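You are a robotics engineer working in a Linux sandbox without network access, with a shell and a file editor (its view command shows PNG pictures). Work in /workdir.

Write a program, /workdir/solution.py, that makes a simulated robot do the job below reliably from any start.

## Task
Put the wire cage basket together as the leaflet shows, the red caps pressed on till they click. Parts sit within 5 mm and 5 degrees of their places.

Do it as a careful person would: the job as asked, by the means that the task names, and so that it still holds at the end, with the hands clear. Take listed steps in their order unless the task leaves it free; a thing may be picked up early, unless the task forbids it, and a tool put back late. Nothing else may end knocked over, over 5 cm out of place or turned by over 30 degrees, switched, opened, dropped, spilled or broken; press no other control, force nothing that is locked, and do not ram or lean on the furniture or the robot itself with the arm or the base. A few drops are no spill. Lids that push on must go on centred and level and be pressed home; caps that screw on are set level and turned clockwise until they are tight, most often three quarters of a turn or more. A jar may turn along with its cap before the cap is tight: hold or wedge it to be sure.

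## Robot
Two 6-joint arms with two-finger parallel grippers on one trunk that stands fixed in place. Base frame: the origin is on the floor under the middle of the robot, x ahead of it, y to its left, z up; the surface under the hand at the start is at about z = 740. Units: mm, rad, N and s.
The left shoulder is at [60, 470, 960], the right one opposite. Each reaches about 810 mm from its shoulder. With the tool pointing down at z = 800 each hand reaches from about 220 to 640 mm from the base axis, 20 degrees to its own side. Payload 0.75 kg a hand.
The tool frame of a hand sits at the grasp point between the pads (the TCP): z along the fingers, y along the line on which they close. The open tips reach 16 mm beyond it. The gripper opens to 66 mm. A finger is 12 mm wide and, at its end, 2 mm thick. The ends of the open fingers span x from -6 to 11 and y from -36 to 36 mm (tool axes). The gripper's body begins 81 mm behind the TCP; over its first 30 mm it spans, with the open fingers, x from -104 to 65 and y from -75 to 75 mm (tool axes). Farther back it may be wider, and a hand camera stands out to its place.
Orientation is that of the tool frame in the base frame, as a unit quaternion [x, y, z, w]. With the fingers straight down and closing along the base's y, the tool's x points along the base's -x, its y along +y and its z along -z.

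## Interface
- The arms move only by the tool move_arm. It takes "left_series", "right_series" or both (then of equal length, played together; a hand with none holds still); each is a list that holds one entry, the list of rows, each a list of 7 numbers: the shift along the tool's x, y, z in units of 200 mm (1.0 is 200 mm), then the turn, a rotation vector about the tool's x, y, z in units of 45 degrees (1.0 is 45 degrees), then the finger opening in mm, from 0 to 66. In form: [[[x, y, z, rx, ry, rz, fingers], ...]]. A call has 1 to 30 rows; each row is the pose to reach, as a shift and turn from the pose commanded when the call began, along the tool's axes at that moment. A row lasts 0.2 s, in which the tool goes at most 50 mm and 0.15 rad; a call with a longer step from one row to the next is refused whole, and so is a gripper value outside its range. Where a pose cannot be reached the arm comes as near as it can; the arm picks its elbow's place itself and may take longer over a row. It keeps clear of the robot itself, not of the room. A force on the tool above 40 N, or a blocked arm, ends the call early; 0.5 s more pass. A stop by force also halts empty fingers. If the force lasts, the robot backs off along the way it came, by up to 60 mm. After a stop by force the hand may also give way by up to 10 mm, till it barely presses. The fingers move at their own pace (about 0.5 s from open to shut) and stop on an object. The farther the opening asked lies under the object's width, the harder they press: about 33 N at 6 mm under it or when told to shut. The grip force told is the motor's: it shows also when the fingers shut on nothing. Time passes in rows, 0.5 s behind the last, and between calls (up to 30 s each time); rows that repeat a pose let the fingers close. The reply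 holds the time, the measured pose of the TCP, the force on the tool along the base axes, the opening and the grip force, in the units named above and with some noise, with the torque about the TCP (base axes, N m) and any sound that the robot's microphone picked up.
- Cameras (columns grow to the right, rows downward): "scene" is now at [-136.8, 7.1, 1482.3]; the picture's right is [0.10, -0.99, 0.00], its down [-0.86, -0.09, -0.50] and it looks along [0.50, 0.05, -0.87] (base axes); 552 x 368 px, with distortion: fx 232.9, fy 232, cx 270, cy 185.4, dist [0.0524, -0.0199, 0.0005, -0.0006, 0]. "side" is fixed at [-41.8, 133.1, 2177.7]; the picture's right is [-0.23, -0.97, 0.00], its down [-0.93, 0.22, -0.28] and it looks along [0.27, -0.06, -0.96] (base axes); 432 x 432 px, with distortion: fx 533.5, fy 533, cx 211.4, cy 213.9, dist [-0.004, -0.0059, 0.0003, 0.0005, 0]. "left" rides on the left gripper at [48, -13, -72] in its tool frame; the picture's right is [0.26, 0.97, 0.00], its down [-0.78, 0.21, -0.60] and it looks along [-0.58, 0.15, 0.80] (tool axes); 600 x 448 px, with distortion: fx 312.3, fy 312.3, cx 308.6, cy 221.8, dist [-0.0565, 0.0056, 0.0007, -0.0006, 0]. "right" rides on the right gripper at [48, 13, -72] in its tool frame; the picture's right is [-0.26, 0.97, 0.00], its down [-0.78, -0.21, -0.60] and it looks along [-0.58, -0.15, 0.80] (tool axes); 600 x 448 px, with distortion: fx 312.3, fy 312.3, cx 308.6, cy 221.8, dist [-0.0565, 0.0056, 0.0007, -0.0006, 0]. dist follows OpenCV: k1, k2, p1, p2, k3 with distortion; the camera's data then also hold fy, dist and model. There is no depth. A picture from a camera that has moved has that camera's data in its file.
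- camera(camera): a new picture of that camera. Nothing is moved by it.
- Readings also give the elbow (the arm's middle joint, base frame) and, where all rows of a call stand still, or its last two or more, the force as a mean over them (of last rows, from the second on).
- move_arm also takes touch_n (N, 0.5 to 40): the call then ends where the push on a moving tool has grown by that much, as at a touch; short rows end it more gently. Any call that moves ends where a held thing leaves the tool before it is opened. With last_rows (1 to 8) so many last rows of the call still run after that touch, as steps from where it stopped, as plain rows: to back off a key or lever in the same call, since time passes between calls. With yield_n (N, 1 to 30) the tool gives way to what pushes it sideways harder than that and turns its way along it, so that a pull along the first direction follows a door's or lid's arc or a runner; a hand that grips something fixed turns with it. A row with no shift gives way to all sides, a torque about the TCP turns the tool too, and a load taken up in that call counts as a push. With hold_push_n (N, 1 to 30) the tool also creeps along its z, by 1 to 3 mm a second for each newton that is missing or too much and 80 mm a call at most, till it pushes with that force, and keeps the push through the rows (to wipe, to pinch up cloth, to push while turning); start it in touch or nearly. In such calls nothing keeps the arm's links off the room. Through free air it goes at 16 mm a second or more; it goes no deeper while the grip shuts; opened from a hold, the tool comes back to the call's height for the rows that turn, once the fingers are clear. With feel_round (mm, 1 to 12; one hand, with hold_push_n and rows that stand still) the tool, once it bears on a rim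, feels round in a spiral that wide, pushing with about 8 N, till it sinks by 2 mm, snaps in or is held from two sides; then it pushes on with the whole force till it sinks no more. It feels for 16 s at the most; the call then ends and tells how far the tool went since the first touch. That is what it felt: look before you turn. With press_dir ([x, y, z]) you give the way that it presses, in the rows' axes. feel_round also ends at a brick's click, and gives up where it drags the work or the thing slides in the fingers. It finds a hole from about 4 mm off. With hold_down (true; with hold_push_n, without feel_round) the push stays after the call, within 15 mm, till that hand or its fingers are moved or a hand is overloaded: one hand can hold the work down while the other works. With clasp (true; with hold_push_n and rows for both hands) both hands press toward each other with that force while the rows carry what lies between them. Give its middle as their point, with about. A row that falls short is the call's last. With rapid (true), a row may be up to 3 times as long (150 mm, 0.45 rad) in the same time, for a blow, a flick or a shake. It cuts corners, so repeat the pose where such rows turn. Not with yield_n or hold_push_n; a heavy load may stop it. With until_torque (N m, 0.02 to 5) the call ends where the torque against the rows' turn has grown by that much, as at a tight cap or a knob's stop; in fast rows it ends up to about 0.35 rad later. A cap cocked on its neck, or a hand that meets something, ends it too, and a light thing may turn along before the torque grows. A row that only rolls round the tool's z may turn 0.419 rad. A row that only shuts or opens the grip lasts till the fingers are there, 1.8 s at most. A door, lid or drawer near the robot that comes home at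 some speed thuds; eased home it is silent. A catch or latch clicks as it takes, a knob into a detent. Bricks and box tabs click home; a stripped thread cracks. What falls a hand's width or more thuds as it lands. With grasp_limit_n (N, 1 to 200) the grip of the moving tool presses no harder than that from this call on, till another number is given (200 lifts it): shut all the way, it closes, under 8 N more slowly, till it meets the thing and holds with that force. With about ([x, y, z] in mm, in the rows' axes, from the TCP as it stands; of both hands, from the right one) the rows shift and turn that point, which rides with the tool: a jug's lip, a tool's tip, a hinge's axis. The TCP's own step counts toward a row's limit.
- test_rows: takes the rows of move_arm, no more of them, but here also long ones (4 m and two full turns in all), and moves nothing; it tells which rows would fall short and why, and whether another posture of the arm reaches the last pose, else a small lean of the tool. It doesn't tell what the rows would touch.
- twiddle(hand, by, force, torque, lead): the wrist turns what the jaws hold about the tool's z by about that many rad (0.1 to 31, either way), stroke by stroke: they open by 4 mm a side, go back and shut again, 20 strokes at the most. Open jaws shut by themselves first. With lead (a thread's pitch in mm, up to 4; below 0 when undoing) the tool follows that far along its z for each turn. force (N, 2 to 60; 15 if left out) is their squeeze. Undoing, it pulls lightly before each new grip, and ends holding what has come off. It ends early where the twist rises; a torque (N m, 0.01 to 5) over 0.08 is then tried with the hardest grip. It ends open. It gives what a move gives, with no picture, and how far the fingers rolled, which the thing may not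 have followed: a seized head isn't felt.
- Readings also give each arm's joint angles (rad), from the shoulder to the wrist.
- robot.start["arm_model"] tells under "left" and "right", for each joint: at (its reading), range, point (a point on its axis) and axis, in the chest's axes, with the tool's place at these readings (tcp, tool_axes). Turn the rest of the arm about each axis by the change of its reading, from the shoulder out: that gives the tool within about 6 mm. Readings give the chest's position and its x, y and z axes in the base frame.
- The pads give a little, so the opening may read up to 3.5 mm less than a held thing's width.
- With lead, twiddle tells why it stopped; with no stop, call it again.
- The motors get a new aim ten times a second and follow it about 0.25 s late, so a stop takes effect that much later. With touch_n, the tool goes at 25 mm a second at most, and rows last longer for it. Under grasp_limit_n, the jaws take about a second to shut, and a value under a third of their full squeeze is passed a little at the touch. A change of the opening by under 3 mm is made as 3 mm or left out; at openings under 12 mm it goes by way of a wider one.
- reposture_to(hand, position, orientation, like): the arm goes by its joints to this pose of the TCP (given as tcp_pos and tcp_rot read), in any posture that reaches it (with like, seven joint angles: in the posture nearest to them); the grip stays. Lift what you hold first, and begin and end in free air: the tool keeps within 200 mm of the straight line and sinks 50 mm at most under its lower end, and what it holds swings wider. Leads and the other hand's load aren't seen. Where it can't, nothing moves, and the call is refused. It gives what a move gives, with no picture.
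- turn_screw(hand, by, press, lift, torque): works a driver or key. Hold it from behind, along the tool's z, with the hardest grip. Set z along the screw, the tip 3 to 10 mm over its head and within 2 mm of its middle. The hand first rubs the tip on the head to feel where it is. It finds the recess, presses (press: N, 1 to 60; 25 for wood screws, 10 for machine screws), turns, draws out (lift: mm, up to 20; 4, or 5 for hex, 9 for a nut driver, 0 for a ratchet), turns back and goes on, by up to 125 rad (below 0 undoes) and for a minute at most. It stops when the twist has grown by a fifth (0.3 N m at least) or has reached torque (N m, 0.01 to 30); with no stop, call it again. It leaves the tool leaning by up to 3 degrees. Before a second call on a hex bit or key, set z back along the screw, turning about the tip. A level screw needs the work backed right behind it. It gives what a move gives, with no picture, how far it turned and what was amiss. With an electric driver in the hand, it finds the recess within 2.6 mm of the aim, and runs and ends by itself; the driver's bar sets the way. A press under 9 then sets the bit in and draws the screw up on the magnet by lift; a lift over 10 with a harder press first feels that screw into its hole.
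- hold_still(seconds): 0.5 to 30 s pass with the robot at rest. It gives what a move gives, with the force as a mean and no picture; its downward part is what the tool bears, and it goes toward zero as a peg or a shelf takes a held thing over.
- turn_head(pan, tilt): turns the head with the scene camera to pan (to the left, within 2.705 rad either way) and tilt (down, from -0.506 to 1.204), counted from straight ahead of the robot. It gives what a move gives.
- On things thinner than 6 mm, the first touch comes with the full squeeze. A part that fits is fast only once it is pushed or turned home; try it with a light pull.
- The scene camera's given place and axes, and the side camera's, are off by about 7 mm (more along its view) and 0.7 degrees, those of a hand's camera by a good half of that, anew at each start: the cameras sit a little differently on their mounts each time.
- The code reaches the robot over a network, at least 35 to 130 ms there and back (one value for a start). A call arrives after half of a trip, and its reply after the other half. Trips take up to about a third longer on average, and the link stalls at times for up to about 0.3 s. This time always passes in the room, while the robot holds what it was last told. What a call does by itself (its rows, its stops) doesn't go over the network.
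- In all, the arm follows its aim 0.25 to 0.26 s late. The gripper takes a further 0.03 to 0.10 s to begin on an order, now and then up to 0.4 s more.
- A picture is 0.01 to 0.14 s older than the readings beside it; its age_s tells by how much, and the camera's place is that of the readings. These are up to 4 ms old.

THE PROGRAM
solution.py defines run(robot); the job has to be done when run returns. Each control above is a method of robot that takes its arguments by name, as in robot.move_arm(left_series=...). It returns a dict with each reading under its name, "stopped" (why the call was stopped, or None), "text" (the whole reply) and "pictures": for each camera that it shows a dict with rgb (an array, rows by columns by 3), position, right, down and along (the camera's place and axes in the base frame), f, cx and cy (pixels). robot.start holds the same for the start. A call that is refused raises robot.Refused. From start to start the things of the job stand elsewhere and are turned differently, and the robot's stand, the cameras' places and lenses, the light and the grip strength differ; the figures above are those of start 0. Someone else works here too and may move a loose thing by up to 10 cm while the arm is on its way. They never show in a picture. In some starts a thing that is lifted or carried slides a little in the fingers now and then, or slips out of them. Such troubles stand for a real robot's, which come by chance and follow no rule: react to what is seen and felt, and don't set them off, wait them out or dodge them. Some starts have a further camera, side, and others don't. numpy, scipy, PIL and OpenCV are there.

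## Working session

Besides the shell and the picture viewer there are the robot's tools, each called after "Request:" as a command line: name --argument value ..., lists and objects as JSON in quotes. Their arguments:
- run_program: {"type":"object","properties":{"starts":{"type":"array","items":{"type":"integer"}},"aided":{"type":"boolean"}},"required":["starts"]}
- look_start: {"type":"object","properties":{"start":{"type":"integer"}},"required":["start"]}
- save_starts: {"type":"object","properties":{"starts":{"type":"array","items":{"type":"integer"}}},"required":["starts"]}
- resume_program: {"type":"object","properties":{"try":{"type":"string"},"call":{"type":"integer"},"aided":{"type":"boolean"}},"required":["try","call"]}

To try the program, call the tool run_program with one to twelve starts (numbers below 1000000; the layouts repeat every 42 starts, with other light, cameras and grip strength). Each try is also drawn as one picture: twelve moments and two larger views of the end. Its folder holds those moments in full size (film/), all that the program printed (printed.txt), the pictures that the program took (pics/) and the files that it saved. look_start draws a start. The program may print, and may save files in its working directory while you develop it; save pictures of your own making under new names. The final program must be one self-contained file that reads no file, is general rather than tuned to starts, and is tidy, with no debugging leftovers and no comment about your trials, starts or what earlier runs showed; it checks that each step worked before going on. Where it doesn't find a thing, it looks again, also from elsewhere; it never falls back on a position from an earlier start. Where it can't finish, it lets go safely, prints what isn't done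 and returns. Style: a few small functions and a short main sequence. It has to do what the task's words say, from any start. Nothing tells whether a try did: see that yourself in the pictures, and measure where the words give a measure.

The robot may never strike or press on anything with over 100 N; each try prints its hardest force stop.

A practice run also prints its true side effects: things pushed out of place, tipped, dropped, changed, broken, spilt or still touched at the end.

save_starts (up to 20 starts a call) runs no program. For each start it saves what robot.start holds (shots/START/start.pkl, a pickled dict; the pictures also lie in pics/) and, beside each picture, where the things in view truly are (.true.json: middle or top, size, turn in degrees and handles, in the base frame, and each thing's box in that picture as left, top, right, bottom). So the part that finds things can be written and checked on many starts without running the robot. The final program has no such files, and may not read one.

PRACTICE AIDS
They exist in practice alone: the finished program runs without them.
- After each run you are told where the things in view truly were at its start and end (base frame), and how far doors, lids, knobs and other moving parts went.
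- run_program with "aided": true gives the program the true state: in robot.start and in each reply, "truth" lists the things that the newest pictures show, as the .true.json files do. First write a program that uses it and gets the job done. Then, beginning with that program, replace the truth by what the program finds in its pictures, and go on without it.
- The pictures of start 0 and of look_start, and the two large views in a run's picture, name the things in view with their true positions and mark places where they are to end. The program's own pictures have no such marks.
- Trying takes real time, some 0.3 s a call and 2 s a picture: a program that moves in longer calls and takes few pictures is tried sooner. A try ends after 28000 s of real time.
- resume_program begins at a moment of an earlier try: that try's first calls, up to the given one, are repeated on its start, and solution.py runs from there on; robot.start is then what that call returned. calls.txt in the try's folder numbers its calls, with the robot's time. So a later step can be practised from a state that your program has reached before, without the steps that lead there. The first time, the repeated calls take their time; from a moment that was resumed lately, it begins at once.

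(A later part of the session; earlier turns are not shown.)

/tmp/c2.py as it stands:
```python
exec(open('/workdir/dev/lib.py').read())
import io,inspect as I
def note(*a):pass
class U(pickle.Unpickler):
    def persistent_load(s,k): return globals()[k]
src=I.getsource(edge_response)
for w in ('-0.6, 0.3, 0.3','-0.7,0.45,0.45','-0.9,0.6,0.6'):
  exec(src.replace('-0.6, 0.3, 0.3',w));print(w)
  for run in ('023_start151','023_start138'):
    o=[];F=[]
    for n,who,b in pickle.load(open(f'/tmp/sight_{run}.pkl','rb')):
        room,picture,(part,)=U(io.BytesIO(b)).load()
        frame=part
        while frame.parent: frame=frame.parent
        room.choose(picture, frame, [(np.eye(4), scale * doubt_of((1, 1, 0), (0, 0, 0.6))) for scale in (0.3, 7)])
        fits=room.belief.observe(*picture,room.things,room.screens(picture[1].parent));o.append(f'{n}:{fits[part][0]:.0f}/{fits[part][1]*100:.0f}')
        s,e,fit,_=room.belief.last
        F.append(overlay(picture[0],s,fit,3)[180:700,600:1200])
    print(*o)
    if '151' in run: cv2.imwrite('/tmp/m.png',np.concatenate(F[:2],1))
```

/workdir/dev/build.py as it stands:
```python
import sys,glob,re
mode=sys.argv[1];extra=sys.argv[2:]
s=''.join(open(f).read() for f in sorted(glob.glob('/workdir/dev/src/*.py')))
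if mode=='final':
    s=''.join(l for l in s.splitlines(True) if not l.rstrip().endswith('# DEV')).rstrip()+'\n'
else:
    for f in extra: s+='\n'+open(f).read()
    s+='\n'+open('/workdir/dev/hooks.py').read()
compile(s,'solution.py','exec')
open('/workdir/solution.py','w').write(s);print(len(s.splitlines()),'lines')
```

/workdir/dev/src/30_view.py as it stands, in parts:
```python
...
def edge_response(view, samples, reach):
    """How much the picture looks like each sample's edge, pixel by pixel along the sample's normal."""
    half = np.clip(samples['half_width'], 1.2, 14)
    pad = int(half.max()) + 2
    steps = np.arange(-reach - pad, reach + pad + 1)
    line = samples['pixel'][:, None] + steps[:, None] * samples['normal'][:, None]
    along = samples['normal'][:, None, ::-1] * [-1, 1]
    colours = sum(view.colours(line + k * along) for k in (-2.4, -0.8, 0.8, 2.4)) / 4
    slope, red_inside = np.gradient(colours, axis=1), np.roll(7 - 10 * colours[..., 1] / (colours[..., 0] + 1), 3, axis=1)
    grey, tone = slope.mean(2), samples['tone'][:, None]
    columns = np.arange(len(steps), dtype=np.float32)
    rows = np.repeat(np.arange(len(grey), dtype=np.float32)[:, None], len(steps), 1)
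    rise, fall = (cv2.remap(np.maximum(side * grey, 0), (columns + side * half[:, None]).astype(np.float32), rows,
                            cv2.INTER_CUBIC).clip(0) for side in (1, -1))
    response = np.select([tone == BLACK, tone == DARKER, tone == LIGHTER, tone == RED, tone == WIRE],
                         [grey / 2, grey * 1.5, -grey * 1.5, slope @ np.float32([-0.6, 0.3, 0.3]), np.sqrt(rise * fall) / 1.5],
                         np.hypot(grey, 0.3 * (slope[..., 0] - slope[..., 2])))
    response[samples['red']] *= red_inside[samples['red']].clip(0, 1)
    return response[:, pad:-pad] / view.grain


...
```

```bash
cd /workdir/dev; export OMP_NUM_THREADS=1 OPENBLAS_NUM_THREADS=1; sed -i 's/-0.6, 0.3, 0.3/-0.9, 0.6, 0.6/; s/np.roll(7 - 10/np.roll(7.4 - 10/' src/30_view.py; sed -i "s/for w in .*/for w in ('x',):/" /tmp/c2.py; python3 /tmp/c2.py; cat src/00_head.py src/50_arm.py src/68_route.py
```

```text
x
439:60/77 441:63/59 449:60/75 451:63/59 471:60/73 473:65/57 489:61/75 491:64/55 499:60/77 501:63/55 509:60/76 511:67/51 531:54/78 533:63/70 567:68/79 569:70/77 591:56/82 593:63/72 626:68/71 628:70/70 657:60/78 659:65/73
431:65/82 433:77/78 466:64/83 468:72/79 503:66/68 505:73/59 533:64/0 538:64/80 540:74/79
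"""Puts the wire cage basket together: posts, divider, short panels, long panels, caps."""
import collections
import contextlib
import functools
import itertools

import cv2
import numpy as np
from scipy.ndimage import maximum_filter, maximum_filter1d
from scipy.sparse.csgraph import dijkstra
from scipy.spatial import ConvexHull, KDTree
from scipy.spatial.transform import Rotation

TABLE = 740.0
DEG = np.pi / 180


# ---------------------------------------------------------------- poses (4 x 4 matrices, mm and rad)

def shift(x=0.0, y=0.0, z=0.0):
    pose = np.eye(4)
    pose[:3, 3] = x, y, z
    return pose


def turn(axis, angle):
    i, j = {'x': (1, 2), 'y': (2, 0), 'z': (0, 1)}[axis]
    pose = np.eye(4) + np.zeros(np.shape(angle) + (1, 1))
    pose[..., i, i] = pose[..., j, j] = np.cos(angle)
    pose[..., j, i], pose[..., i, j] = np.sin(angle), -np.sin(angle)
    return pose


def make_pose(axes, place):
    pose = shift(*place)
    pose[:3, :3] = axes
    return pose


def inverse(pose):
    return make_pose(pose[:3, :3].T, -pose[:3, 3] @ pose[:3, :3])


def from_step(step):
    return make_pose(cv2.Rodrigues(np.array(step[3:], float))[0], step[:3])


def to_step(pose):
    return np.r_[pose[:3, 3], Rotation.from_matrix(pose[:3, :3]).as_rotvec()]


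def apply(pose, points):
    return np.asarray(points) @ pose[:3, :3].T + pose[:3, 3]


def unit(vectors):
    return vectors / (np.linalg.norm(vectors, axis=-1, keepdims=True) + 1e-12)


def twists(pose):
    """The base-frame motions (v, w) that go with shifts along and turns about a pose's own axes."""
    axes = pose[:3, :3]
    return np.block([[axes, np.cross(pose[:3, 3], axes.T).T], [np.zeros((3, 3)), axes]])



# ---------------------------------------------------------------- the arms

OPEN = 66.0
PLAY = 0.08 * DEG
PARKED = np.array([0, -0.4, 1.6, 0, 0.5, 0])
JOINT_LIMITS = np.array([(-1.7, 1.7), (-1.2, 1.21), (0.3, 2.85), (-2.8, 2.8), (0.2, 2.15), (-3.0, 3.0)]).T
SAG = np.array([0, 4.4, 2.9, 9, 4.4, 0]) * 1e-5           # a joint rests so far beyond its command, per mm of the hand's lever,
FRICTION = np.array([2.2, 5.5, 6.5, 2, 2.1, 1.5]) * 1e-3  # and so far short of it in the way it last went,
DRAG = np.array([0, 0.44, 0, 0, 0, 0])                    # plus this share of its sag
STIFFNESS = np.array([190, 255, 190, 64, 51, 13]) * 1e3             # N mm a radian
LINK_BULK = [(1, (-85, 35, -45, 45, 0, UPPER_ARM + 25)), (2, (-28, 28, -40, 40, -20, FOREARM))]
LINK_POINTS = [(link, box_points(box, 45)) for link, box in LINK_BULK]
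ARM_SCREENS = [(link, Shape().box(*box, tone=None)) for link, box in LINK_BULK + [(6, box) for box in HAND_BULK]]


class Trouble(Exception):
    """A step did not go as planned."""


class Arm:
    """One arm: where it truly is, given its readings, and how to bring it somewhere."""

    def __init__(self, room, side):
        start = room.robot.start
        self.room, self.side, self.belief = room, side, room.belief
        self.shoulder = np.add(start['arm_model'][side]['point'][1], np.round(start['chest position']))
        self.mirror = np.array([-1, 1, 1, -1, 1, -1]) if side == 'left' else 1
        self.base = Frame(self.belief, None, shift(*self.shoulder), doubt_of(4, 0.22))
        self.offsets = self.belief.add(np.array([0.7, 0.7, 0.7, 1.6, 1.6, 3]) * DEG)
        self.play = self.belief.add(np.full(6, PLAY))
        self.q, self.bias, self.opening, self.span, self.load = PARKED, 0.0, OPEN, 0.0, None
        self.take(start)
        self.aim, self.in_step = self.command_for(self.q), False
        self.lens = View(start['pictures'][side])
        self.camera = Frame(self.belief, self, inverse(self.told(self.q)) @ self.lens.told, doubt_of((3.5, 3.5, 6), 0.4))
        self.pads = Frame(self.belief, self, PAD, doubt_of(0, 0))

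    def told(self, q):
        return joint_frames(self.shoulder, q)[-1]

    def take(self, reply):
        q = (np.delete(reply[self.side + '_joint angles'], 2) + 0.0008) * self.mirror
        self.read(q, make_pose(Rotation.from_quat(reply[self.side + '_tcp_rot']).as_matrix(), reply[self.side + '_tcp_pos']))
        self.width = reply[self.side + '_grip_width']

    def read(self, q, tool, spread=0.0006):
        """Refines coarse joint angles by the reading of the tool's pose."""
        frames, scale = joint_frames(self.shoulder, q), spread / doubt_of(0.15, 0.05)
        rate = joint_twists(frames, tool[:3, 3]) * scale[:, None]
        q = q + np.linalg.solve(np.eye(6) + rate.T @ rate, rate.T @ (miss(frames[-1], tool, tool[:3, 3]) * scale))
        keep = np.exp(-abs(q - self.q) / 0.15)
        self.belief.fade(self.play, keep, PLAY * np.sqrt(1 - keep ** 2))
        self.q = q

    @property
    def errors(self):
        return self.belief.mean[self.offsets] + self.belief.mean[self.play]

    def frames(self, q):
        """The true frames of the joints and the tool at given readings."""
        return self.base.pose @ np.array(joint_frames((0, 0, 0), q + self.errors))

    def joints_to(self, pose):
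        """The readings at which the tool truly has a pose."""
        return joints_for(inverse(self.base.pose) @ pose) - self.errors

    @property
    def pose(self):
        return self.frames(self.q)[-1]

    @property
    def grasp(self):
        """The tool's pose in the frame of its load."""
        return inverse(self.load.pose) @ self.pose

    @property
    def lean(self):
        """By how many degrees the tool may lean from where it should be."""
        return 2.5 if self.load and self.load.kind is CAP else 0.7

    @property
    def holds(self):
        """Whether the fingers are as far apart as the thing that they last closed on is wide."""
        return max(self.span - 5, 1) < self.width < self.span + 3

    def locate(self):
        frames, motion = self.frames(self.q), self.base.locate()[1]
        motion[:, self.offsets] = motion[:, self.play] = joint_twists(frames, 0)
        return frames[-1], motion

    def points(self, q, riding):
        """Points on the arm's links, and some that ride with the tool, at given readings."""
        frames = self.frames(q)
        return np.concatenate([apply(frames[link], points) for link, points in LINK_POINTS + [(6, riding)]])

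    def bulk(self, q=None):
        frames = self.frames(self.q if q is None else q)
        return [(frames[link], boxes) for link, boxes in LINK_BULK + [(6, hand_bulk(self.width))]]

    def screens(self, own_camera):
        frames = self.frames(self.q)
        body = [] if own_camera else [(shape, frames[link], 3) for link, shape in ARM_SCREENS]
        return body + [(finger_shape(round(self.width)), frames[6], 1 if own_camera else 2.5)]

    def command_for(self, q, way=0.0):
        """The command under which the joints come to rest at given readings, each having gone some way (-1 to 1)."""
        frames = joint_frames(self.shoulder, q)
        sag = -SAG * joint_twists(frames, apply(frames[-1], (0, 0, -70 if self.load else -150)))[2]
        return q - sag - self.bias + (FRICTION + DRAG * abs(sag)) * way

    def halt(self, reason):
        """Notes that the arm is not where it was told to go."""
        self.aim, self.in_step = self.command_for(self.q), False
        raise Trouble(f'the {self.side} arm was stopped: {reason}')

    def went(self, aim, reply):
        self.aim = aim
        self.room.take(reply)
        if reply['stopped'] or 'out of reach' in reply['text']:
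            self.halt(reply['stopped'] or 'out of reach')

    def reposture(self, q):
        """Goes to joint angles outright; after that the commanded pose, which rows count from, is known."""
        tool = self.told(q)
        self.went(q, self.room.robot.reposture_to(
            hand=self.side, position=tool[:3, 3].tolist(), like=np.insert(q * self.mirror, 2, 0).tolist(),
            orientation=Rotation.from_matrix(tool[:3, :3]).as_quat().tolist()))
        self.in_step = True

    def get_in_step(self):
        """After a stop, makes the commanded pose known again."""
        if not self.in_step:
            with contextlib.suppress(self.room.robot.Refused):
                self.reposture(self.aim)

    def send(self, aims, opening=None):
        """Commands a series of joint angles, one a row."""
        self.opening = float(self.opening if opening is None else opening)
        for first in range(0, len(aims), 30):
            start, chunk = inverse(self.told(self.aim)), aims[first:first + 30]
            rows = [(to_step(start @ self.told(q)) / doubt_of(200, 45)).tolist() + [self.opening] for q in chunk]
            self.went(chunk[-1], self.room.robot.move_arm(**{self.side + '_series': [rows]}))

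    def rows_along(self, corners, pace):
        """Joint angles, row by row, from the present command through some corners; slow at both ends."""
        if np.any(corners[-1] < JOINT_LIMITS[0] - 0.05) or np.any(corners[-1] > JOINT_LIMITS[1] + 0.02):
            raise Trouble(f'out of the {self.side} arm\'s reach')
        fine = np.concatenate([np.linspace(a, b, 12) for a, b in zip([self.aim, *corners], corners)])
        tools = [self.told(q) for q in fine]
        steps = [np.linalg.norm(to_step(inverse(a) @ b).reshape(2, 3), axis=1) / (42, 0.125) for a, b in zip(tools, tools[1:])]
        time = np.r_[0, np.cumsum(np.maximum(np.max(steps, axis=1), abs(np.diff(fine, axis=0)).max(1) / 0.25))] / pace
        speed = np.r_[0.5, np.ones(max(0, int(np.ceil(time[-1] - 1.4)))), 0.6, 0.3] if time[-1] > 0.5 else np.ones(1)
        return list(np.array([np.interp(np.cumsum(speed) / speed.sum() * time[-1], time, angle) for angle in fine.T]).T)

    def follow(self, corners, opening=None, pace=1.0, rest=1):
        """Goes through some joint angles, allowing for sag and friction."""
        self.bias, ways = 0.0, np.tanh(np.diff([self.q, *corners], axis=0) / 0.008)
        rows = self.rows_along([self.command_for(self.q, 0.7 * ways[0]), *map(self.command_for, corners, ways)], pace)
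        self.send(rows + rows[-1:] * rest, opening)

    def glide(self, pose, opening=None, pace=0.4):
        """Goes straight to a true pose."""
        here = self.pose
        step = to_step(inverse(here) @ pose)
        shares = np.linspace(0, 1, int(np.linalg.norm(step[:3]) / 20) + 2)[1:]
        self.follow([self.joints_to(here @ from_step(share * step)) for share in shares], opening, pace)

    def nudge(self, pose, point):
        """One short step to a true pose, most exact at a point. The stickiest joints stay still where they can."""
        frames, slack = self.frames(self.q), doubt_of((0.2, 0.2, 1.2), (self.lean, self.lean, 0.2))
        rate, wanted = joint_twists(frames, point) / slack[:, None], miss(frames[-1], pose, point) / slack
        step = self.joints_to(pose) - self.q
        for moving in ([1, 1, 0, 1, 1, 1], [1, 0, 0, 1, 1, 1]):
            fewer = np.linalg.lstsq(rate * moving, wanted, rcond=1e-4)[0] * moving
            if np.linalg.norm(rate @ fewer - wanted) < 1:
                step = fewer
        goal, way = self.q + step, np.tanh(step / 0.001)
        rows = self.rows_along([self.command_for(self.q, 0.7 * way), self.command_for(goal, way)], 0.3)
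        self.send(rows + rows[-1:])
        self.bias = np.clip(self.bias + 0.5 * (self.q - goal) * (step != 0), -0.02, 0.02)

    def press(self, q, force, point, sway=0.0):
        """Bears down at a point, from given joint angles; with sway, the point is led round a spiral that wide."""
        rate = joint_twists(self.frames(q), point)
        give = -rate[2] * force / STIFFNESS
        aim = self.command_for(q, np.tanh(give / 0.002)) + give
        rows = self.rows_along([aim], 0.2)
        if sway:
            angles = np.linspace(0, 6 * np.pi, 22)[1:]
            spiral = sway * np.sqrt(angles / angles[-1]) * [np.cos(angles), np.sin(angles)]
            rows += list(aim + (np.linalg.pinv(rate[:2] * [1, 0, 0, 1, 1, 0]) @ spiral).T)
        self.send(rows + [aim] * 2)

    def grip(self, opening):
        self.send([self.aim] * 2, opening)


# ---------------------------------------------------------------- routes

SWEEP = np.array([600, 600, 500, 240, 280, 140])   # about how far each joint moves the hand, mm a radian
RISE = np.array([0, -1, 0.3, 0, 0.4, 0])


def ways_out(arm, q):
    """Postures above and behind a given one."""
    tool = arm.frames(q)[-1]
    poses = [shift(z=up) @ tool @ shift(z=-back) for up, back in ((30, 0), (80, 0), (160, 0), (0, 50), (50, 50), (120, 110))]
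    return [*arm.joints_to(np.array(poses)), *(q + np.outer((0.15, 0.35, 0.6), RISE))]


def righted(arm, q):
    """A posture like a given one, but with the load upright."""
    tool = arm.frames(q)[-1]
    up = (tool @ inverse(arm.grasp))[:3, :3] @ arm.load.kind.up_at(arm.grasp)
    swing = Rotation.from_rotvec(unit(np.cross(up, (0, 0, 1))) * np.arccos(up[2].clip(-1, 1))).as_matrix()
    return arm.joints_to(make_pose(swing @ tool[:3, :3], tool[:3, 3]))


def route_gauge(room, arm, opening):
    """A function that tells how clear a posture is: for the arm and its load, and for a load that slides or falls."""
    riding, load = hand_points(opening), arm.load
    obstacles = room.obstacles([load], room.other(arm).bulk())
    if not load:
        return lambda q: [obstacles.clearance(arm.points(q, riding)), 99]
    held, up = inverse(arm.grasp), load.kind.up_at(arm.grasp)
    riding = np.r_[riding, apply(held, load.kind.points)]
    pits = [(np.eye(4), (-900, room.front + 10, -900, 900, 0, 2000))]
    pits += [(deck.pose, (-115, 115, -75, 75, 0, 900)) for deck in room.all(DECK) if load.kind is CAP]
    hazards, droop = room.obstacles([load], pits), min(60, 1.2 * np.hypot(*(arm.grasp @ PAD)[:2, 3]))

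    def gauge(q):
        pose = shift(z=-droop) @ arm.frames(q)[-1] @ held
        upright = 50 - np.arccos(np.clip(pose[2, :3] @ up, -1, 1)) / DEG * (load.kind in PANELS)
        return [obstacles.clearance(arm.points(q, riding)), min(hazards.clearance(apply(pose, load.kind.points)), upright)]

    return gauge


def plan_route(arm, goal, gauge):
    """The corners of a short and clear way to some joint angles; near its ends it may be tight."""
    ends = np.array([arm.q, goal])
    vias = [via for q in (*ends, ends.mean(0)) for via in ways_out(arm, q)] + [PARKED, PARKED + 0.3 * RISE]
    if arm.load and arm.load.kind in PANELS:
        vias += [righted(arm, q + rise * RISE) for q in np.linspace(*ends, 6)[1:-1] for rise in (0.1, 0.35)]
    stops, clear = np.r_[ends, np.clip(vias, *JOINT_LIMITS)], np.array([gauge(q) for q in ends])
    length = np.linalg.norm((stops[:, None] - stops) * SWEEP, axis=2)
    cost, lacks = length + 30, {}

    def lack_at(q):
        away = np.linalg.norm((ends - q) * SWEEP, axis=1, keepdims=True)
        return (np.minimum(28, np.min(clear + away / 8, axis=0)) - 3 - gauge(q)).clip(0)

    while True:
        following, path = dijkstra(cost, indices=1, return_predecessors=True)[1], [0]
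        while path[-1] != 1:
            path.append(following[path[-1]])
        legs = list(zip(path[1:], path))
        if all(leg in lacks for leg in legs):
            break
        for leg in set(legs) - set(lacks):
            lacks[leg] = np.max([lack_at(q) for q in np.linspace(*stops[list(leg)], int(length[leg] / 20) + 2)], axis=0)
            cost[leg] += lacks[leg] ** 2 @ (10, 0) + lacks[leg] @ (20, 5)
    worst = np.max([lacks[leg] for leg in legs], axis=0)
    if arm.load and arm.load.kind in PANELS: note('  tilt', int(max(np.arccos(0.9999 * (arm.frames(q)[-1] @ inverse(arm.grasp))[2, :3] @ arm.load.kind.up_at(arm.grasp)) / DEG for leg in legs for q in np.linspace(*stops[list(leg)], 9))))  # DEV
    if worst[0] > 5: note('tight route', arm.side, worst, len(lacks))  # DEV
    if worst[0] > 20:
        raise Trouble(f'no free way for the {arm.side} arm')
    return stops[path[1:]]


def travel(room, arm, goal, opening=None):
    """Goes to some joint angles, over or round whatever is in the way."""
    route = plan_route(arm, goal, route_gauge(room, arm, max(arm.width, opening or 0)))
    arm.follow(route, opening, 0.8 if arm.load else 1.0, rest=2)
    if abs(arm.q - goal).max() > 0.06:
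        arm.halt('it is held up')


def park(room, arm):
    if abs(arm.q - PARKED).max() > 0.15:
        travel(room, arm, PARKED)
```

```bash
cd /workdir/dev; cp -r src old/src024; python3 build.py final; grep -n "note(\|dump(\|true_of\|DEV\|truth" ../solution.py; awk 'length>130' ../solution.py | wc -l
```

```text
1889 lines
13
```

Request:
run_program --starts '[152,153,154,155,156,157,158,159,160,161,162,163]'

```text
start 152: the program ran to its end; ended at 1076 s after 571 calls; force stops 0; side effects: none; picture: runs/024_start152/film.png
truly, at the start (base frame, mm): basket deck middle [554.0, -16.0, 774.0], turned -87.0 degrees; corner post middle [595.0, -326.0, 825.0], turned -94.0 degrees; corner post middle [590.0, -398.0, 825.0], turned -94.0 degrees; corner post middle [515.0, -320.0, 825.0], turned -94.0 degrees; corner post middle [510.0, -392.0, 825.0], turned -94.0 degrees; long wire panel middle [636.0, 284.0, 813.0], turned -96.0 degrees; long wire panel middle [572.0, 291.0, 813.0], turned -96.0 degrees; short wire panel middle [507.0, 299.0, 813.0], turned -96.0 degrees; short wire panel middle [442.0, 306.0, 813.0], turned -96.0 degrees; low wire divider middle [378.0, 314.0, 800.0], turned -96.0 degrees; post cap middle [373.0, -302.0, 749.0], turned 90.0 degrees; post cap middle [757.0, -357.0, 749.0], turned 151.0 degrees; post cap middle [555.0, -224.0, 749.0], turned 9.0 degrees; post cap middle [382.0, -94.0, 749.0], turned 88.0 degrees; panel rack middle [506.0, 299.0, 765.0], turned -96.0 degrees
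truly, at the end (base frame, mm): basket deck middle [554.0, -16.0, 774.0], turned -87.0 degrees; corner post middle [459.0, 107.0, 827.0], turned -87.0 degrees; corner post middle [636.0, 116.0, 827.0], turned 3.0 degrees; corner post middle [473.0, -149.0, 827.0], turned -87.0 degrees; corner post middle [648.0, -140.0, 827.0], turned -176.0 degrees; long wire panel middle [466.0, -22.0, 833.0], turned -87.0 degrees; long wire panel middle [642.0, -11.0, 833.0], turned -87.0 degrees; short wire panel middle [547.0, 112.0, 833.0], turned 3.0 degrees; short wire panel middle [560.0, -145.0, 833.0], turned -177.0 degrees; low wire divider middle [553.0, -16.0, 820.0], turned -177.0 degrees; post cap middle [459.0, 107.0, 906.0], turned -1.0 degrees; post cap middle [473.0, -149.0, 906.0], turned 121.0 degrees; post cap middle [648.0, -140.0, 906.0], turned -58.0 degrees; post cap middle [636.0, 116.0, 906.0], turned 43.0 degrees
truly, parts that move: light switch rocker turns from -7 (shut) to 7 (open) degrees: 7 at the start, 7 to 7 on the way, 7 at the end

start 153: the program ran to its end; ended at 1083 s after 537 calls; force stops 0; side effects: none; picture: runs/024_start153/film.png
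truly, at the start (base frame, mm): basket deck middle [469.0, 65.0, 774.0], turned -93.0 degrees; corner post middle [588.0, -183.0, 825.0], turned -84.0 degrees; corner post middle [595.0, -255.0, 825.0], turned -84.0 degrees; corner post middle [509.0, -191.0, 825.0], turned -84.0 degrees; corner post middle [516.0, -263.0, 825.0], turned -84.0 degrees; long wire panel middle [574.0, 409.0, 813.0], turned -93.0 degrees; long wire panel middle [510.0, 413.0, 813.0], turned -93.0 degrees; short wire panel middle [445.0, 416.0, 813.0], turned -93.0 degrees; short wire panel middle [380.0, 419.0, 813.0], turned -93.0 degrees; low wire divider middle [315.0, 422.0, 800.0], turned -93.0 degrees; post cap middle [313.0, 81.0, 749.0], turned -166.0 degrees; post cap middle [330.0, -151.0, 749.0], turned 144.0 degrees; post cap middle [428.0, -130.0, 749.0], turned 88.0 degrees; post cap middle [534.0, -360.0, 749.0], turned 29.0 degrees; panel rack middle [444.0, 416.0, 765.0], turned -93.0 degrees
truly, at the end (base frame, mm): basket deck middle [469.0, 65.0, 774.0], turned -93.0 degrees; corner post middle [375.0, -59.0, 827.0], turned -93.0 degrees; corner post middle [551.0, -67.0, 827.0], turned 178.0 degrees; corner post middle [387.0, 197.0, 827.0], turned -93.0 degrees; corner post middle [563.0, 189.0, 827.0], turned -2.0 degrees; long wire panel middle [381.0, 68.0, 833.0], turned -93.0 degrees; long wire panel middle [557.0, 60.0, 833.0], turned -93.0 degrees; short wire panel middle [462.0, -63.0, 833.0], turned 177.0 degrees; short wire panel middle [475.0, 192.0, 833.0], turned 177.0 degrees; low wire divider middle [468.0, 66.0, 820.0], turned 177.0 degrees; post cap middle [387.0, 197.0, 906.0], turned -33.0 degrees; post cap middle [563.0, 189.0, 906.0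], turned -132.0 degrees; post cap middle [551.0, -67.0, 906.0], turned -4.0 degrees; post cap middle [375.0, -59.0, 906.0], turned 69.0 degrees; light switch rocker middle [835.0, 400.0, 1243.0], turned to 7.0 degrees (shut -7.0, open 7.0)
truly, parts that move: light switch rocker turns from -7 (shut) to 7 (open) degrees: 7 at the start, 7 to 7 on the way, 7 at the end

start 154: the program ran to its end; ended at 1148 s after 577 calls; force stops 0; side effects: none; picture: runs/024_start154/film.png
truly, at the start (base frame, mm): basket deck middle [452.0, -105.0, 774.0], turned -90.0 degrees; corner post middle [469.0, -325.0, 825.0], turned -93.0 degrees; corner post middle [465.0, -397.0, 825.0], turned -93.0 degrees; corner post middle [389.0, -321.0, 825.0], turned -93.0 degrees; corner post middle [385.0, -393.0, 825.0], turned -93.0 degrees; long wire panel middle [599.0, 251.0, 813.0], turned -96.0 degrees; long wire panel middle [534.0, 258.0, 813.0], turned -96.0 degrees; short wire panel middle [470.0, 265.0, 813.0], turned -96.0 degrees; short wire panel middle [405.0, 272.0, 813.0], turned -96.0 degrees; low wire divider middle [340.0, 279.0, 800.0], turned -96.0 degrees; post cap middle [292.0, -121.0, 749.0], turned -46.0 degrees; post cap middle [415.0, -470.0, 749.0], turned -180.0 degrees; post cap middle [716.0, -380.0, 749.0], turned -9.0 degrees; post cap middle [317.0, -303.0, 749.0], turned 140.0 degrees; post stand middle [427.0, -359.0, 755.0], turned -93.0 degrees; panel rack middle [469.0, 265.0, 765.0], turned -96.0 degrees
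truly, at the end (base frame, mm): basket deck middle [452.0, -105.0, 774.0], turned -90.0 degrees; corner post middle [363.0, -233.0, 827.0], turned -91.0 degrees; corner post middle [541.0, 23.0, 827.0], turned -91.0 degrees; corner post middle [365.0, 24.0, 827.0], turned -1.0 degrees; corner post middle [539.0, -233.0, 827.0], turned -91.0 degrees; long wire panel middle [364.0, -104.0, 833.0], turned -90.0 degrees; long wire panel middle [540.0, -105.0, 833.0], turned -90.0 degrees; short wire panel middle [452.0, 23.0, 833.0], turned 180.0 degrees; short wire panel middle [451.0, -233.0, 833.0], turned 180.0 degrees; low wire divider middle [452.0, -103.0, 820.0], turned 180.0 degrees; post cap middle [539.0, -233.0, 906.0], turned -94.0 degrees; post cap middle [365.0, 24.0, 906.0], turned -139.0 degrees; post cap middle [541.0, 23.0, 906.0], turned 24.0 degrees; post cap middle [363.0, -233.0, 906.0], turned 83.0 degrees; light switch rocker middle [836.0, 250.0, 1243.0], turned to 7.0 degrees (shut -7.0, open 7.0)
truly, parts that move: light switch rocker turns from -7 (shut) to 7 (open) degrees: 7 at the start, 7 to 7 on the way, 7 at the end

start 155: the program ran to its end; ended at 1338 s after 618 calls; force stops 0; side effects: none; picture: runs/024_start155/film.png
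truly, at the start (base frame, mm): basket deck middle [430.0, 125.0, 774.0], turned -90.0 degrees; corner post middle [488.0, -138.0, 825.0], turned -87.0 degrees; corner post middle [492.0, -210.0, 825.0], turned -87.0 degrees; corner post middle [408.0, -142.0, 825.0], turned -87.0 degrees; corner post middle [412.0, -213.0, 825.0], turned -87.0 degrees; long wire panel middle [546.0, 433.0, 813.0], turned -88.0 degrees; long wire panel middle [481.0, 430.0, 813.0], turned -88.0 degrees; short wire panel middle [416.0, 427.0, 813.0], turned -88.0 degrees; short wire panel middle [351.0, 424.0, 813.0], turned -88.0 degrees; low wire divider middle [286.0, 422.0, 800.0], turned -88.0 degrees; post cap middle [602.0, -237.0, 749.0], turned 154.0 degrees; post cap middle [347.0, -144.0, 749.0], turned 94.0 degrees; post cap middle [426.0, -304.0, 749.0], turned 147.0 degrees; post cap middle [270.0, -13.0, 749.0], turned -93.0 degrees; panel rack middle [415.0, 427.0, 765.0], turned -88.0 degrees; post stand middle [450.0, -176.0, 755.0], turned -87.0 degrees
truly, at the end (base frame, mm): basket deck middle [430.0, 125.0, 774.0], turned -90.0 degrees; corner post middle [342.0, 253.0, 827.0], turned 179.0 degrees; corner post middle [518.0, -3.0, 827.0], turned 180.0 degrees; corner post middle [518.0, 253.0, 827.0], turned 0.0 degrees; corner post middle [342.0, -3.0, 827.0], turned -90.0 degrees; long wire panel middle [518.0, 125.0, 833.0], turned -90.0 degrees; long wire panel middle [342.0, 124.0, 833.0], turned -90.0 degrees; short wire panel middle [430.0, 253.0, 833.0], turned -180.0 degrees; short wire panel middle [430.0, -3.0, 833.0], turned 180.0 degrees; low wire divider middle [431.0, 124.0, 820.0], turned 180.0 degrees; post cap middle [342.0, -3.0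, 906.0], turned -179.0 degrees; post cap middle [342.0, 253.0, 906.0], turned 168.0 degrees; post cap middle [518.0, -3.0, 906.0], turned 129.0 degrees; post cap middle [518.0, 253.0, 906.0], turned -104.0 degrees; light switch rocker middle [785.0, 450.0, 1243.0], turned to 7.0 degrees (shut -7.0, open 7.0)
truly, parts that move: light switch rocker turns from -7 (shut) to 7 (open) degrees: 7 at the start, 7 to 7 on the way, 7 at the end; door lever turns from 0 (shut) to 40 (open) degrees: -0 at the start, -0 to -0 on the way, -0 at the end

start 156: the program ran to its end; ended at 1371 s after 688 calls; force stops 0; side effects: none; picture: runs/024_start156/film.png
truly, at the start (base frame, mm): basket deck middle [534.0, 93.0, 774.0], turned -89.0 degrees; corner post middle [657.0, -181.0, 825.0], turned -83.0 degrees; corner post middle [665.0, -253.0, 825.0], turned -83.0 degrees; corner post middle [577.0, -191.0, 825.0], turned -83.0 degrees; corner post middle [585.0, -262.0, 825.0], turned -83.0 degrees; long wire panel middle [623.0, 422.0, 813.0], turned -86.0 degrees; long wire panel middle [558.0, 417.0, 813.0], turned -86.0 degrees; short wire panel middle [493.0, 412.0, 813.0], turned -86.0 degrees; short wire panel middle [428.0, 407.0, 813.0], turned -86.0 degrees; low wire divider middle [363.0, 402.0, 800.0], turned -86.0 degrees; post cap middle [408.0, -109.0, 749.0], turned 2.0 degrees; post cap middle [495.0, -310.0, 749.0], turned 70.0 degrees; post cap middle [376.0, -326.0, 749.0], turned 34.0 degrees; post cap middle [585.0, -108.0, 749.0], turned -75.0 degrees; panel rack middle [492.0, 412.0, 765.0], turned -86.0 degrees
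truly, at the end (base frame, mm): basket deck middle [534.0, 93.0, 774.0], turned -89.0 degrees; corner post middle [448.0, -36.0, 827.0], turned -89.0 degrees; corner post middle [444.0, 220.0, 827.0], turned 91.0 degrees; corner post middle [620.0, 223.0, 827.0], turned 91.0 degrees; corner post middle [624.0, -33.0, 827.0], turned -179.0 degrees; long wire panel middle [446.0, 92.0, 833.0], turned -89.0 degrees; long wire panel middle [622.0, 95.0, 833.0], turned -89.0 degrees; short wire panel middle [533.0, 222.0, 833.0], turned -179.0 degrees; short wire panel middle [535.0, -35.0, 833.0], turned 0.0 degrees; low wire divider middle [534.0, 94.0, 820.0], turned -179.0 degrees; post cap middle [620.0, 223.0, 906.0], turned -42.0 degrees; post cap middle [624.0, -33.0, 906.0], turned 38.0 degrees; post cap middle [444.0, 220.0, 906.0], turned -21.0 degrees; post cap middle [448.0, -36.0, 906.0], turned -70.0 degrees; light switch rocker middle [886.0, 400.0, 1243.0], turned to 7.0 degrees (shut -7.0, open 7.0)
truly, parts that move: light switch rocker turns from -7 (shut) to 7 (open) degrees: 7 at the start, 7 to 7 on the way, 7 at the end

start 157: the program ran to its end; ended at 1141 s after 566 calls; force stops 0; side effects: none; picture: runs/024_start157/film.png
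truly, at the start (base frame, mm): basket deck middle [497.0, 5.0, 774.0], turned -83.0 degrees; corner post middle [513.0, -266.0, 825.0], turned -97.0 degrees; corner post middle [504.0, -337.0, 825.0], turned -97.0 degrees; corner post middle [434.0, -256.0, 825.0], turned -97.0 degrees; corner post middle [425.0, -328.0, 825.0], turned -97.0 degrees; long wire panel middle [578.0, 373.0, 813.0], turned -86.0 degrees; long wire panel middle [513.0, 368.0, 813.0], turned -86.0 degrees; short wire panel middle [449.0, 363.0, 813.0], turned -86.0 degrees; short wire panel middle [384.0, 359.0, 813.0], turned -86.0 degrees; low wire divider middle [319.0, 354.0, 800.0], turned -86.0 degrees; post cap middle [323.0, -203.0, 749.0], turned -108.0 degrees; post cap middle [584.0, -343.0, 749.0], turned 145.0 degrees; post cap middle [354.0, -342.0, 749.0], turned -98.0 degrees; post cap middle [304.0, -18.0, 749.0], turned 126.0 degrees; post stand middle [469.0, -297.0, 755.0], turned -97.0 degrees; panel rack middle [448.0, 363.0, 765.0], turned -86.0 degrees
truly, at the end (base frame, mm): basket deck middle [497.0, 5.0, 774.0], turned -83.0 degrees; corner post middle [394.0, 121.0, 827.0], turned -83.0 degrees; corner post middle [599.0, -112.0, 827.0], turned -173.0 degrees; corner post middle [424.0, -133.0, 827.0], turned -83.0 degrees; corner post middle [569.0, 142.0, 827.0], turned -83.0 degrees; long wire panel middle [409.0, -7.0, 833.0], turned -83.0 degrees; long wire panel middle [585.0, 15.0, 833.0], turned -84.0 degrees; short wire panel middle [512.0, -123.0, 833.0], turned 7.0 degrees; short wire panel middle [482.0, 132.0, 833.0], turned -173.0 degrees; low wire divider middle [496.0, 6.0, 820.0], turned -173.0 degrees; post cap middle [394.0, 121.0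, 906.0], turned -14.0 degrees; post cap middle [599.0, -112.0, 906.0], turned 142.0 degrees; post cap middle [424.0, -133.0, 906.0], turned 26.0 degrees; post cap middle [569.0, 142.0, 906.0], turned 145.0 degrees; light switch rocker middle [836.0, 350.0, 1243.0], turned to 7.0 degrees (shut -7.0, open 7.0)
truly, parts that move: light switch rocker turns from -7 (shut) to 7 (open) degrees: 7 at the start, 7 to 7 on the way, 7 at the end

start 158: the program ran to its end; ended at 1166 s after 572 calls; force stops 0; side effects: none; picture: runs/024_start158/film.png
truly, at the start (base frame, mm): basket deck middle [419.0, 27.0, 774.0], turned 92.0 degrees; corner post middle [501.0, -191.0, 825.0], turned -66.0 degrees; corner post middle [530.0, -257.0, 825.0], turned -66.0 degrees; corner post middle [428.0, -223.0, 825.0], turned -66.0 degrees; corner post middle [457.0, -289.0, 825.0], turned -66.0 degrees; long wire panel middle [549.0, 338.0, 813.0], turned -87.0 degrees; long wire panel middle [484.0, 335.0, 813.0], turned -87.0 degrees; short wire panel middle [419.0, 331.0, 813.0], turned -87.0 degrees; short wire panel middle [354.0, 328.0, 813.0], turned -87.0 degrees; low wire divider middle [289.0, 325.0, 800.0], turned -87.0 degrees; post cap middle [261.0, -88.0, 749.0], turned -5.0 degrees; post cap middle [320.0, -324.0, 749.0], turned -120.0 degrees; post cap middle [665.0, -149.0, 749.0], turned -119.0 degrees; post cap middle [281.0, -182.0, 749.0], turned -55.0 degrees; panel rack middle [418.0, 331.0, 765.0], turned -87.0 degrees; post stand middle [479.0, -240.0, 755.0], turned -66.0 degrees
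truly, at the end (base frame, mm): basket deck middle [419.0, 27.0, 774.0], turned 92.0 degrees; corner post middle [511.0, -98.0, 827.0], turned 3.0 degrees; corner post middle [335.0, -104.0, 827.0], turned -89.0 degrees; corner post middle [327.0, 152.0, 827.0], turned -88.0 degrees; corner post middle [503.0, 158.0, 827.0], turned -89.0 degrees; long wire panel middle [507.0, 29.0, 833.0], turned -88.0 degrees; long wire panel middle [331.0, 24.0, 833.0], turned 92.0 degrees; short wire panel middle [424.0, -101.0, 833.0], turned 2.0 degrees; short wire panel middle [416.0, 156.0, 833.0], turned -178.0 degrees; low wire divider middle [419.0, 25.0, 820.0], turned -178.0 degrees; post cap middle [503.0, 158.0, 906.0], turned -90.0 degrees; post cap middle [511.0, -98.0, 906.0], turned 45.0 degrees; post cap middle [335.0, -104.0, 906.0], turned -33.0 degrees; post cap middle [327.0, 152.0, 906.0], turned -169.0 degrees; light switch rocker middle [786.0, 400.0, 1243.0], turned to 7.0 degrees (shut -7.0, open 7.0)
truly, parts that move: light switch rocker turns from -7 (shut) to 7 (open) degrees: 7 at the start, 7 to 7 on the way, 7 at the end

start 159: the program ran to its end; ended at 1062 s after 553 calls; force stops 0; side effects: none; picture: runs/024_start159/film.png
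truly, at the start (base frame, mm): basket deck middle [493.0, -105.0, 774.0], turned -91.0 degrees; corner post middle [568.0, -361.0, 825.0], turned -83.0 degrees; corner post middle [576.0, -432.0, 825.0], turned -83.0 degrees; corner post middle [488.0, -370.0, 825.0], turned -83.0 degrees; corner post middle [497.0, -442.0, 825.0], turned -83.0 degrees; long wire panel middle [599.0, 242.0, 813.0], turned -86.0 degrees; long wire panel middle [534.0, 237.0, 813.0], turned -86.0 degrees; short wire panel middle [469.0, 232.0, 813.0], turned -86.0 degrees; short wire panel middle [404.0, 228.0, 813.0], turned -86.0 degrees; low wire divider middle [339.0, 223.0, 800.0], turned -86.0 degrees; post cap middle [330.0, -39.0, 749.0], turned -102.0 degrees; post cap middle [331.0, -261.0, 749.0], turned 60.0 degrees; post cap middle [719.0, -341.0, 749.0], turned 9.0 degrees; post cap middle [365.0, -407.0, 749.0], turned -142.0 degrees; panel rack middle [468.0, 232.0, 765.0], turned -86.0 degrees; post stand middle [532.0, -401.0, 755.0], turned -83.0 degrees
truly, at the end (base frame, mm): basket deck middle [493.0, -105.0, 774.0], turned -91.0 degrees; corner post middle [407.0, 25.0, 827.0], turned -91.0 degrees; corner post middle [580.0, -234.0, 827.0], turned 179.0 degrees; corner post middle [404.0, -232.0, 827.0], turned -91.0 degrees; corner post middle [583.0, 22.0, 827.0], turned -1.0 degrees; long wire panel middle [406.0, -105.0, 833.0], turned -91.0 degrees; long wire panel middle [581.0, -105.0, 833.0], turned 90.0 degrees; short wire panel middle [492.0, -232.0, 833.0], turned 179.0 degrees; short wire panel middle [494.0, 23.0, 833.0], turned -1.0 degrees; low wire divider middle [495.0, -104.0, 820.0], turned 179.0 degrees; post cap middle [407.0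, 25.0, 906.0], turned -79.0 degrees; post cap middle [583.0, 22.0, 906.0], turned -163.0 degrees; post cap middle [580.0, -234.0, 906.0], turned -79.0 degrees; post cap middle [404.0, -232.0, 906.0], turned -111.0 degrees; light switch rocker middle [835.0, 250.0, 1243.0], turned to 7.0 degrees (shut -7.0, open 7.0)
truly, parts that move: light switch rocker turns from -7 (shut) to 7 (open) degrees: 7 at the start, 7 to 7 on the way, 7 at the end; door lever turns from 0 (shut) to 40 (open) degrees: -0 at the start, -0 to -0 on the way, -0 at the end

start 160: the program ran to its end; ended at 647 s after 306 calls; force stops 0; side effects: none; picture: runs/024_start160/film.png
truly, at the start (base frame, mm): basket deck middle [451.0, 30.0, 774.0], turned -88.0 degrees; corner post middle [532.0, -250.0, 825.0], turned -106.0 degrees; corner post middle [513.0, -319.0, 825.0], turned -106.0 degrees; corner post middle [455.0, -228.0, 825.0], turned -106.0 degrees; corner post middle [436.0, -298.0, 825.0], turned -106.0 degrees; long wire panel middle [525.0, 342.0, 813.0], turned -92.0 degrees; long wire panel middle [460.0, 345.0, 813.0], turned -92.0 degrees; short wire panel middle [395.0, 347.0, 813.0], turned -92.0 degrees; short wire panel middle [330.0, 349.0, 813.0], turned -92.0 degrees; low wire divider middle [265.0, 351.0, 800.0], turned -92.0 degrees; post cap middle [324.0, -372.0, 749.0], turned -95.0 degrees; post cap middle [306.0, -276.0, 749.0], turned -96.0 degrees; post cap middle [362.0, -177.0, 749.0], turned -122.0 degrees; post cap middle [274.0, -163.0, 749.0], turned 104.0 degrees; panel rack middle [394.0, 347.0, 765.0], turned -92.0 degrees; post stand middle [484.0, -274.0, 755.0], turned -106.0 degrees
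truly, at the end (base frame, mm): basket deck middle [451.0, 30.0, 774.0], turned -88.0 degrees; corner post middle [358.0, 154.0, 827.0], turned -88.0 degrees; corner post middle [544.0, -95.0, 827.0], turned -177.0 degrees; corner post middle [534.0, 161.0, 827.0], turned 2.0 degrees; corner post middle [368.0, -101.0, 827.0], turned -88.0 degrees; long wire panel middle [525.0, 342.0, 813.0], turned -92.0 degrees; long wire panel middle [460.0, 345.0, 813.0], turned -92.0 degrees; short wire panel middle [395.0, 347.0, 813.0], turned -92.0 degrees; short wire panel middle [330.0, 349.0, 813.0], turned -92.0 degrees; low wire divider middle [452.0, -27.0, 775.0], turned -178.0 degrees; post cap middle [324.0, -372.0, 749.0], turned -95.0 degrees; post cap middle [306.0, -276.0, 749.0], turned -96.0 degrees; post cap middle [362.0, -177.0, 749.0], turned -122.0 degrees; post cap middle [274.0, -163.0, 749.0], turned 104.0 degrees; light switch rocker middle [785.0, 350.0, 1243.0], turned to 7.0 degrees (shut -7.0, open 7.0)
truly, parts that move: light switch rocker turns from -7 (shut) to 7 (open) degrees: 7 at the start, 7 to 7 on the way, 7 at the end
Stopped, since the hands cannot bring a divider to its place. Not in place: 1 x divider, 2 x short panel, 2 x long panel, 4 x cap

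start 161: the program ran to its end; ended at 1180 s after 577 calls; force stops 0; side effects: none; picture: runs/024_start161/film.png
truly, at the start (base frame, mm): basket deck middle [515.0, 4.0, 774.0], turned -89.0 degrees; corner post middle [552.0, -236.0, 825.0], turned -89.0 degrees; corner post middle [553.0, -308.0, 825.0], turned -89.0 degrees; corner post middle [472.0, -237.0, 825.0], turned -89.0 degrees; corner post middle [473.0, -309.0, 825.0], turned -89.0 degrees; long wire panel middle [572.0, 329.0, 813.0], turned -88.0 degrees; long wire panel middle [507.0, 327.0, 813.0], turned -88.0 degrees; short wire panel middle [443.0, 325.0, 813.0], turned -88.0 degrees; short wire panel middle [378.0, 322.0, 813.0], turned -88.0 degrees; low wire divider middle [312.0, 320.0, 800.0], turned -88.0 degrees; post cap middle [421.0, -376.0, 749.0], turned 62.0 degrees; post cap middle [359.0, -228.0, 749.0], turned 60.0 degrees; post cap middle [337.0, -368.0, 749.0], turned -124.0 degrees; post cap middle [632.0, -413.0, 749.0], turned 84.0 degrees; panel rack middle [442.0, 325.0, 765.0], turned -88.0 degrees; post stand middle [512.0, -273.0, 755.0], turned -89.0 degrees
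truly, at the end (base frame, mm): basket deck middle [515.0, 4.0, 774.0], turned -89.0 degrees; corner post middle [424.0, 131.0, 827.0], turned -89.0 degrees; corner post middle [605.0, -122.0, 827.0], turned -179.0 degrees; corner post middle [429.0, -125.0, 827.0], turned -89.0 degrees; corner post middle [600.0, 134.0, 827.0], turned 1.0 degrees; long wire panel middle [426.0, 2.0, 833.0], turned -89.0 degrees; long wire panel middle [603.0, 5.0, 833.0], turned -89.0 degrees; short wire panel middle [516.0, -124.0, 833.0], turned -179.0 degrees; short wire panel middle [512.0, 133.0, 833.0], turned -179.0 degrees; low wire divider middle [514.0, 6.0, 820.0], turned -179.0 degrees; post cap middle [424.0, 131.0, 906.0], turned 16.0 degrees; post cap middle [600.0, 134.0, 906.0], turned -2.0 degrees; post cap middle [429.0, -125.0, 906.0], turned -10.0 degrees; post cap middle [605.0, -122.0, 906.0], turned 111.0 degrees; light switch rocker middle [835.0, 300.0, 1243.0], turned to 7.0 degrees (shut -7.0, open 7.0)
truly, parts that move: light switch rocker turns from -7 (shut) to 7 (open) degrees: 7 at the start, 7 to 7 on the way, 7 at the end

start 162: the program ran to its end; ended at 198 s after 55 calls; force stops 0; side effects: none; picture: runs/024_start162/film.png
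truly, at the start (base frame, mm): basket deck middle [567.0, -17.0, 774.0], turned -101.0 degrees; corner post middle [668.0, -239.0, 825.0], turned -75.0 degrees; corner post middle [687.0, -308.0, 825.0], turned -75.0 degrees; corner post middle [591.0, -260.0, 825.0], turned -75.0 degrees; corner post middle [610.0, -329.0, 825.0], turned -75.0 degrees; long wire panel middle [663.0, 299.0, 813.0], turned -90.0 degrees; long wire panel middle [598.0, 298.0, 813.0], turned -90.0 degrees; short wire panel middle [533.0, 298.0, 813.0], turned -90.0 degrees; short wire panel middle [468.0, 297.0, 813.0], turned -90.0 degrees; low wire divider middle [403.0, 297.0, 800.0], turned -90.0 degrees; post cap middle [706.0, -439.0, 749.0], turned 42.0 degrees; post cap middle [503.0, -344.0, 749.0], turned -156.0 degrees; post cap middle [461.0, -421.0, 749.0], turned 62.0 degrees; post cap middle [639.0, -409.0, 749.0], turned -124.0 degrees; panel rack middle [532.0, 298.0, 765.0], turned -90.0 degrees
truly, at the end (base frame, mm): basket deck middle [567.0, -17.0, 774.0], turned -101.0 degrees; corner post middle [668.0, -239.0, 825.0], turned -75.0 degrees; corner post middle [687.0, -308.0, 825.0], turned -75.0 degrees; corner post middle [591.0, -260.0, 825.0], turned -75.0 degrees; corner post middle [610.0, -329.0, 825.0], turned -75.0 degrees; long wire panel middle [663.0, 299.0, 813.0], turned -90.0 degrees; long wire panel middle [598.0, 298.0, 813.0], turned -90.0 degrees; short wire panel middle [533.0, 298.0, 813.0], turned -90.0 degrees; short wire panel middle [468.0, 297.0, 813.0], turned -90.0 degrees; low wire divider middle [403.0, 297.0, 800.0], turned -90.0 degrees; post cap middle [706.0, -439.0, 749.0], turned 42.0 degrees; post cap middle [503.0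, -344.0, 749.0], turned -156.0 degrees; post cap middle [461.0, -421.0, 749.0], turned 62.0 degrees; post cap middle [639.0, -409.0, 749.0], turned -124.0 degrees
Stopped, since the hands cannot bring a post to its place. Not in place: 4 x post, 1 x divider, 2 x short panel, 2 x long panel, 4 x cap

start 163: the program ran to its end; ended at 1104 s after 556 calls; force stops 0; side effects: none; picture: runs/024_start163/film.png
truly, at the start (base frame, mm): basket deck middle [407.0, 64.0, 774.0], turned -87.0 degrees; corner post middle [492.0, -180.0, 825.0], turned -83.0 degrees; corner post middle [501.0, -252.0, 825.0], turned -83.0 degrees; corner post middle [412.0, -190.0, 825.0], turned -83.0 degrees; corner post middle [421.0, -262.0, 825.0], turned -83.0 degrees; long wire panel middle [527.0, 370.0, 813.0], turned -91.0 degrees; long wire panel middle [462.0, 371.0, 813.0], turned -91.0 degrees; short wire panel middle [397.0, 373.0, 813.0], turned -91.0 degrees; short wire panel middle [332.0, 375.0, 813.0], turned -91.0 degrees; low wire divider middle [267.0, 376.0, 800.0], turned -91.0 degrees; post cap middle [333.0, -195.0, 749.0], turned 144.0 degrees; post cap middle [263.0, -173.0, 749.0], turned 156.0 degrees; post cap middle [280.0, -272.0, 749.0], turned -49.0 degrees; post cap middle [351.0, -364.0, 749.0], turned 149.0 degrees; panel rack middle [397.0, 373.0, 765.0], turned -91.0 degrees; leaflet middle [675.0, 176.0, 873.0], turned -94.0 degrees
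truly, at the end (base frame, mm): basket deck middle [407.0, 64.0, 774.0], turned -87.0 degrees; corner post middle [311.0, 186.0, 827.0], turned -87.0 degrees; corner post middle [502.0, -59.0, 827.0], turned -176.0 degrees; corner post middle [487.0, 197.0, 827.0], turned 3.0 degrees; corner post middle [326.0, -69.0, 827.0], turned -87.0 degrees; long wire panel middle [318.0, 59.0, 833.0], turned -86.0 degrees; long wire panel middle [494.0, 68.0, 833.0], turned -87.0 degrees; short wire panel middle [413.0, -63.0, 833.0], turned 3.0 degrees; short wire panel middle [399.0, 191.0, 833.0], turned -176.0 degrees; low wire divider middle [407.0, 62.0, 820.0], turned -177.0 degrees; post cap middle [326.0, -69.0, 906.0], turned -80.0 degrees; post cap middle [487.0, 197.0, 906.0], turned -159.0 degrees; post cap middle [502.0, -59.0, 906.0], turned -115.0 degrees; post cap middle [311.0, 186.0, 906.0], turned 74.0 degrees; light switch rocker middle [785.0, 400.0, 1243.0], turned to 7.0 degrees (shut -7.0, open 7.0)
truly, parts that move: light switch rocker turns from -7 (shut) to 7 (open) degrees: 7 at the start, 7 to 7 on the way, 7 at the end
```

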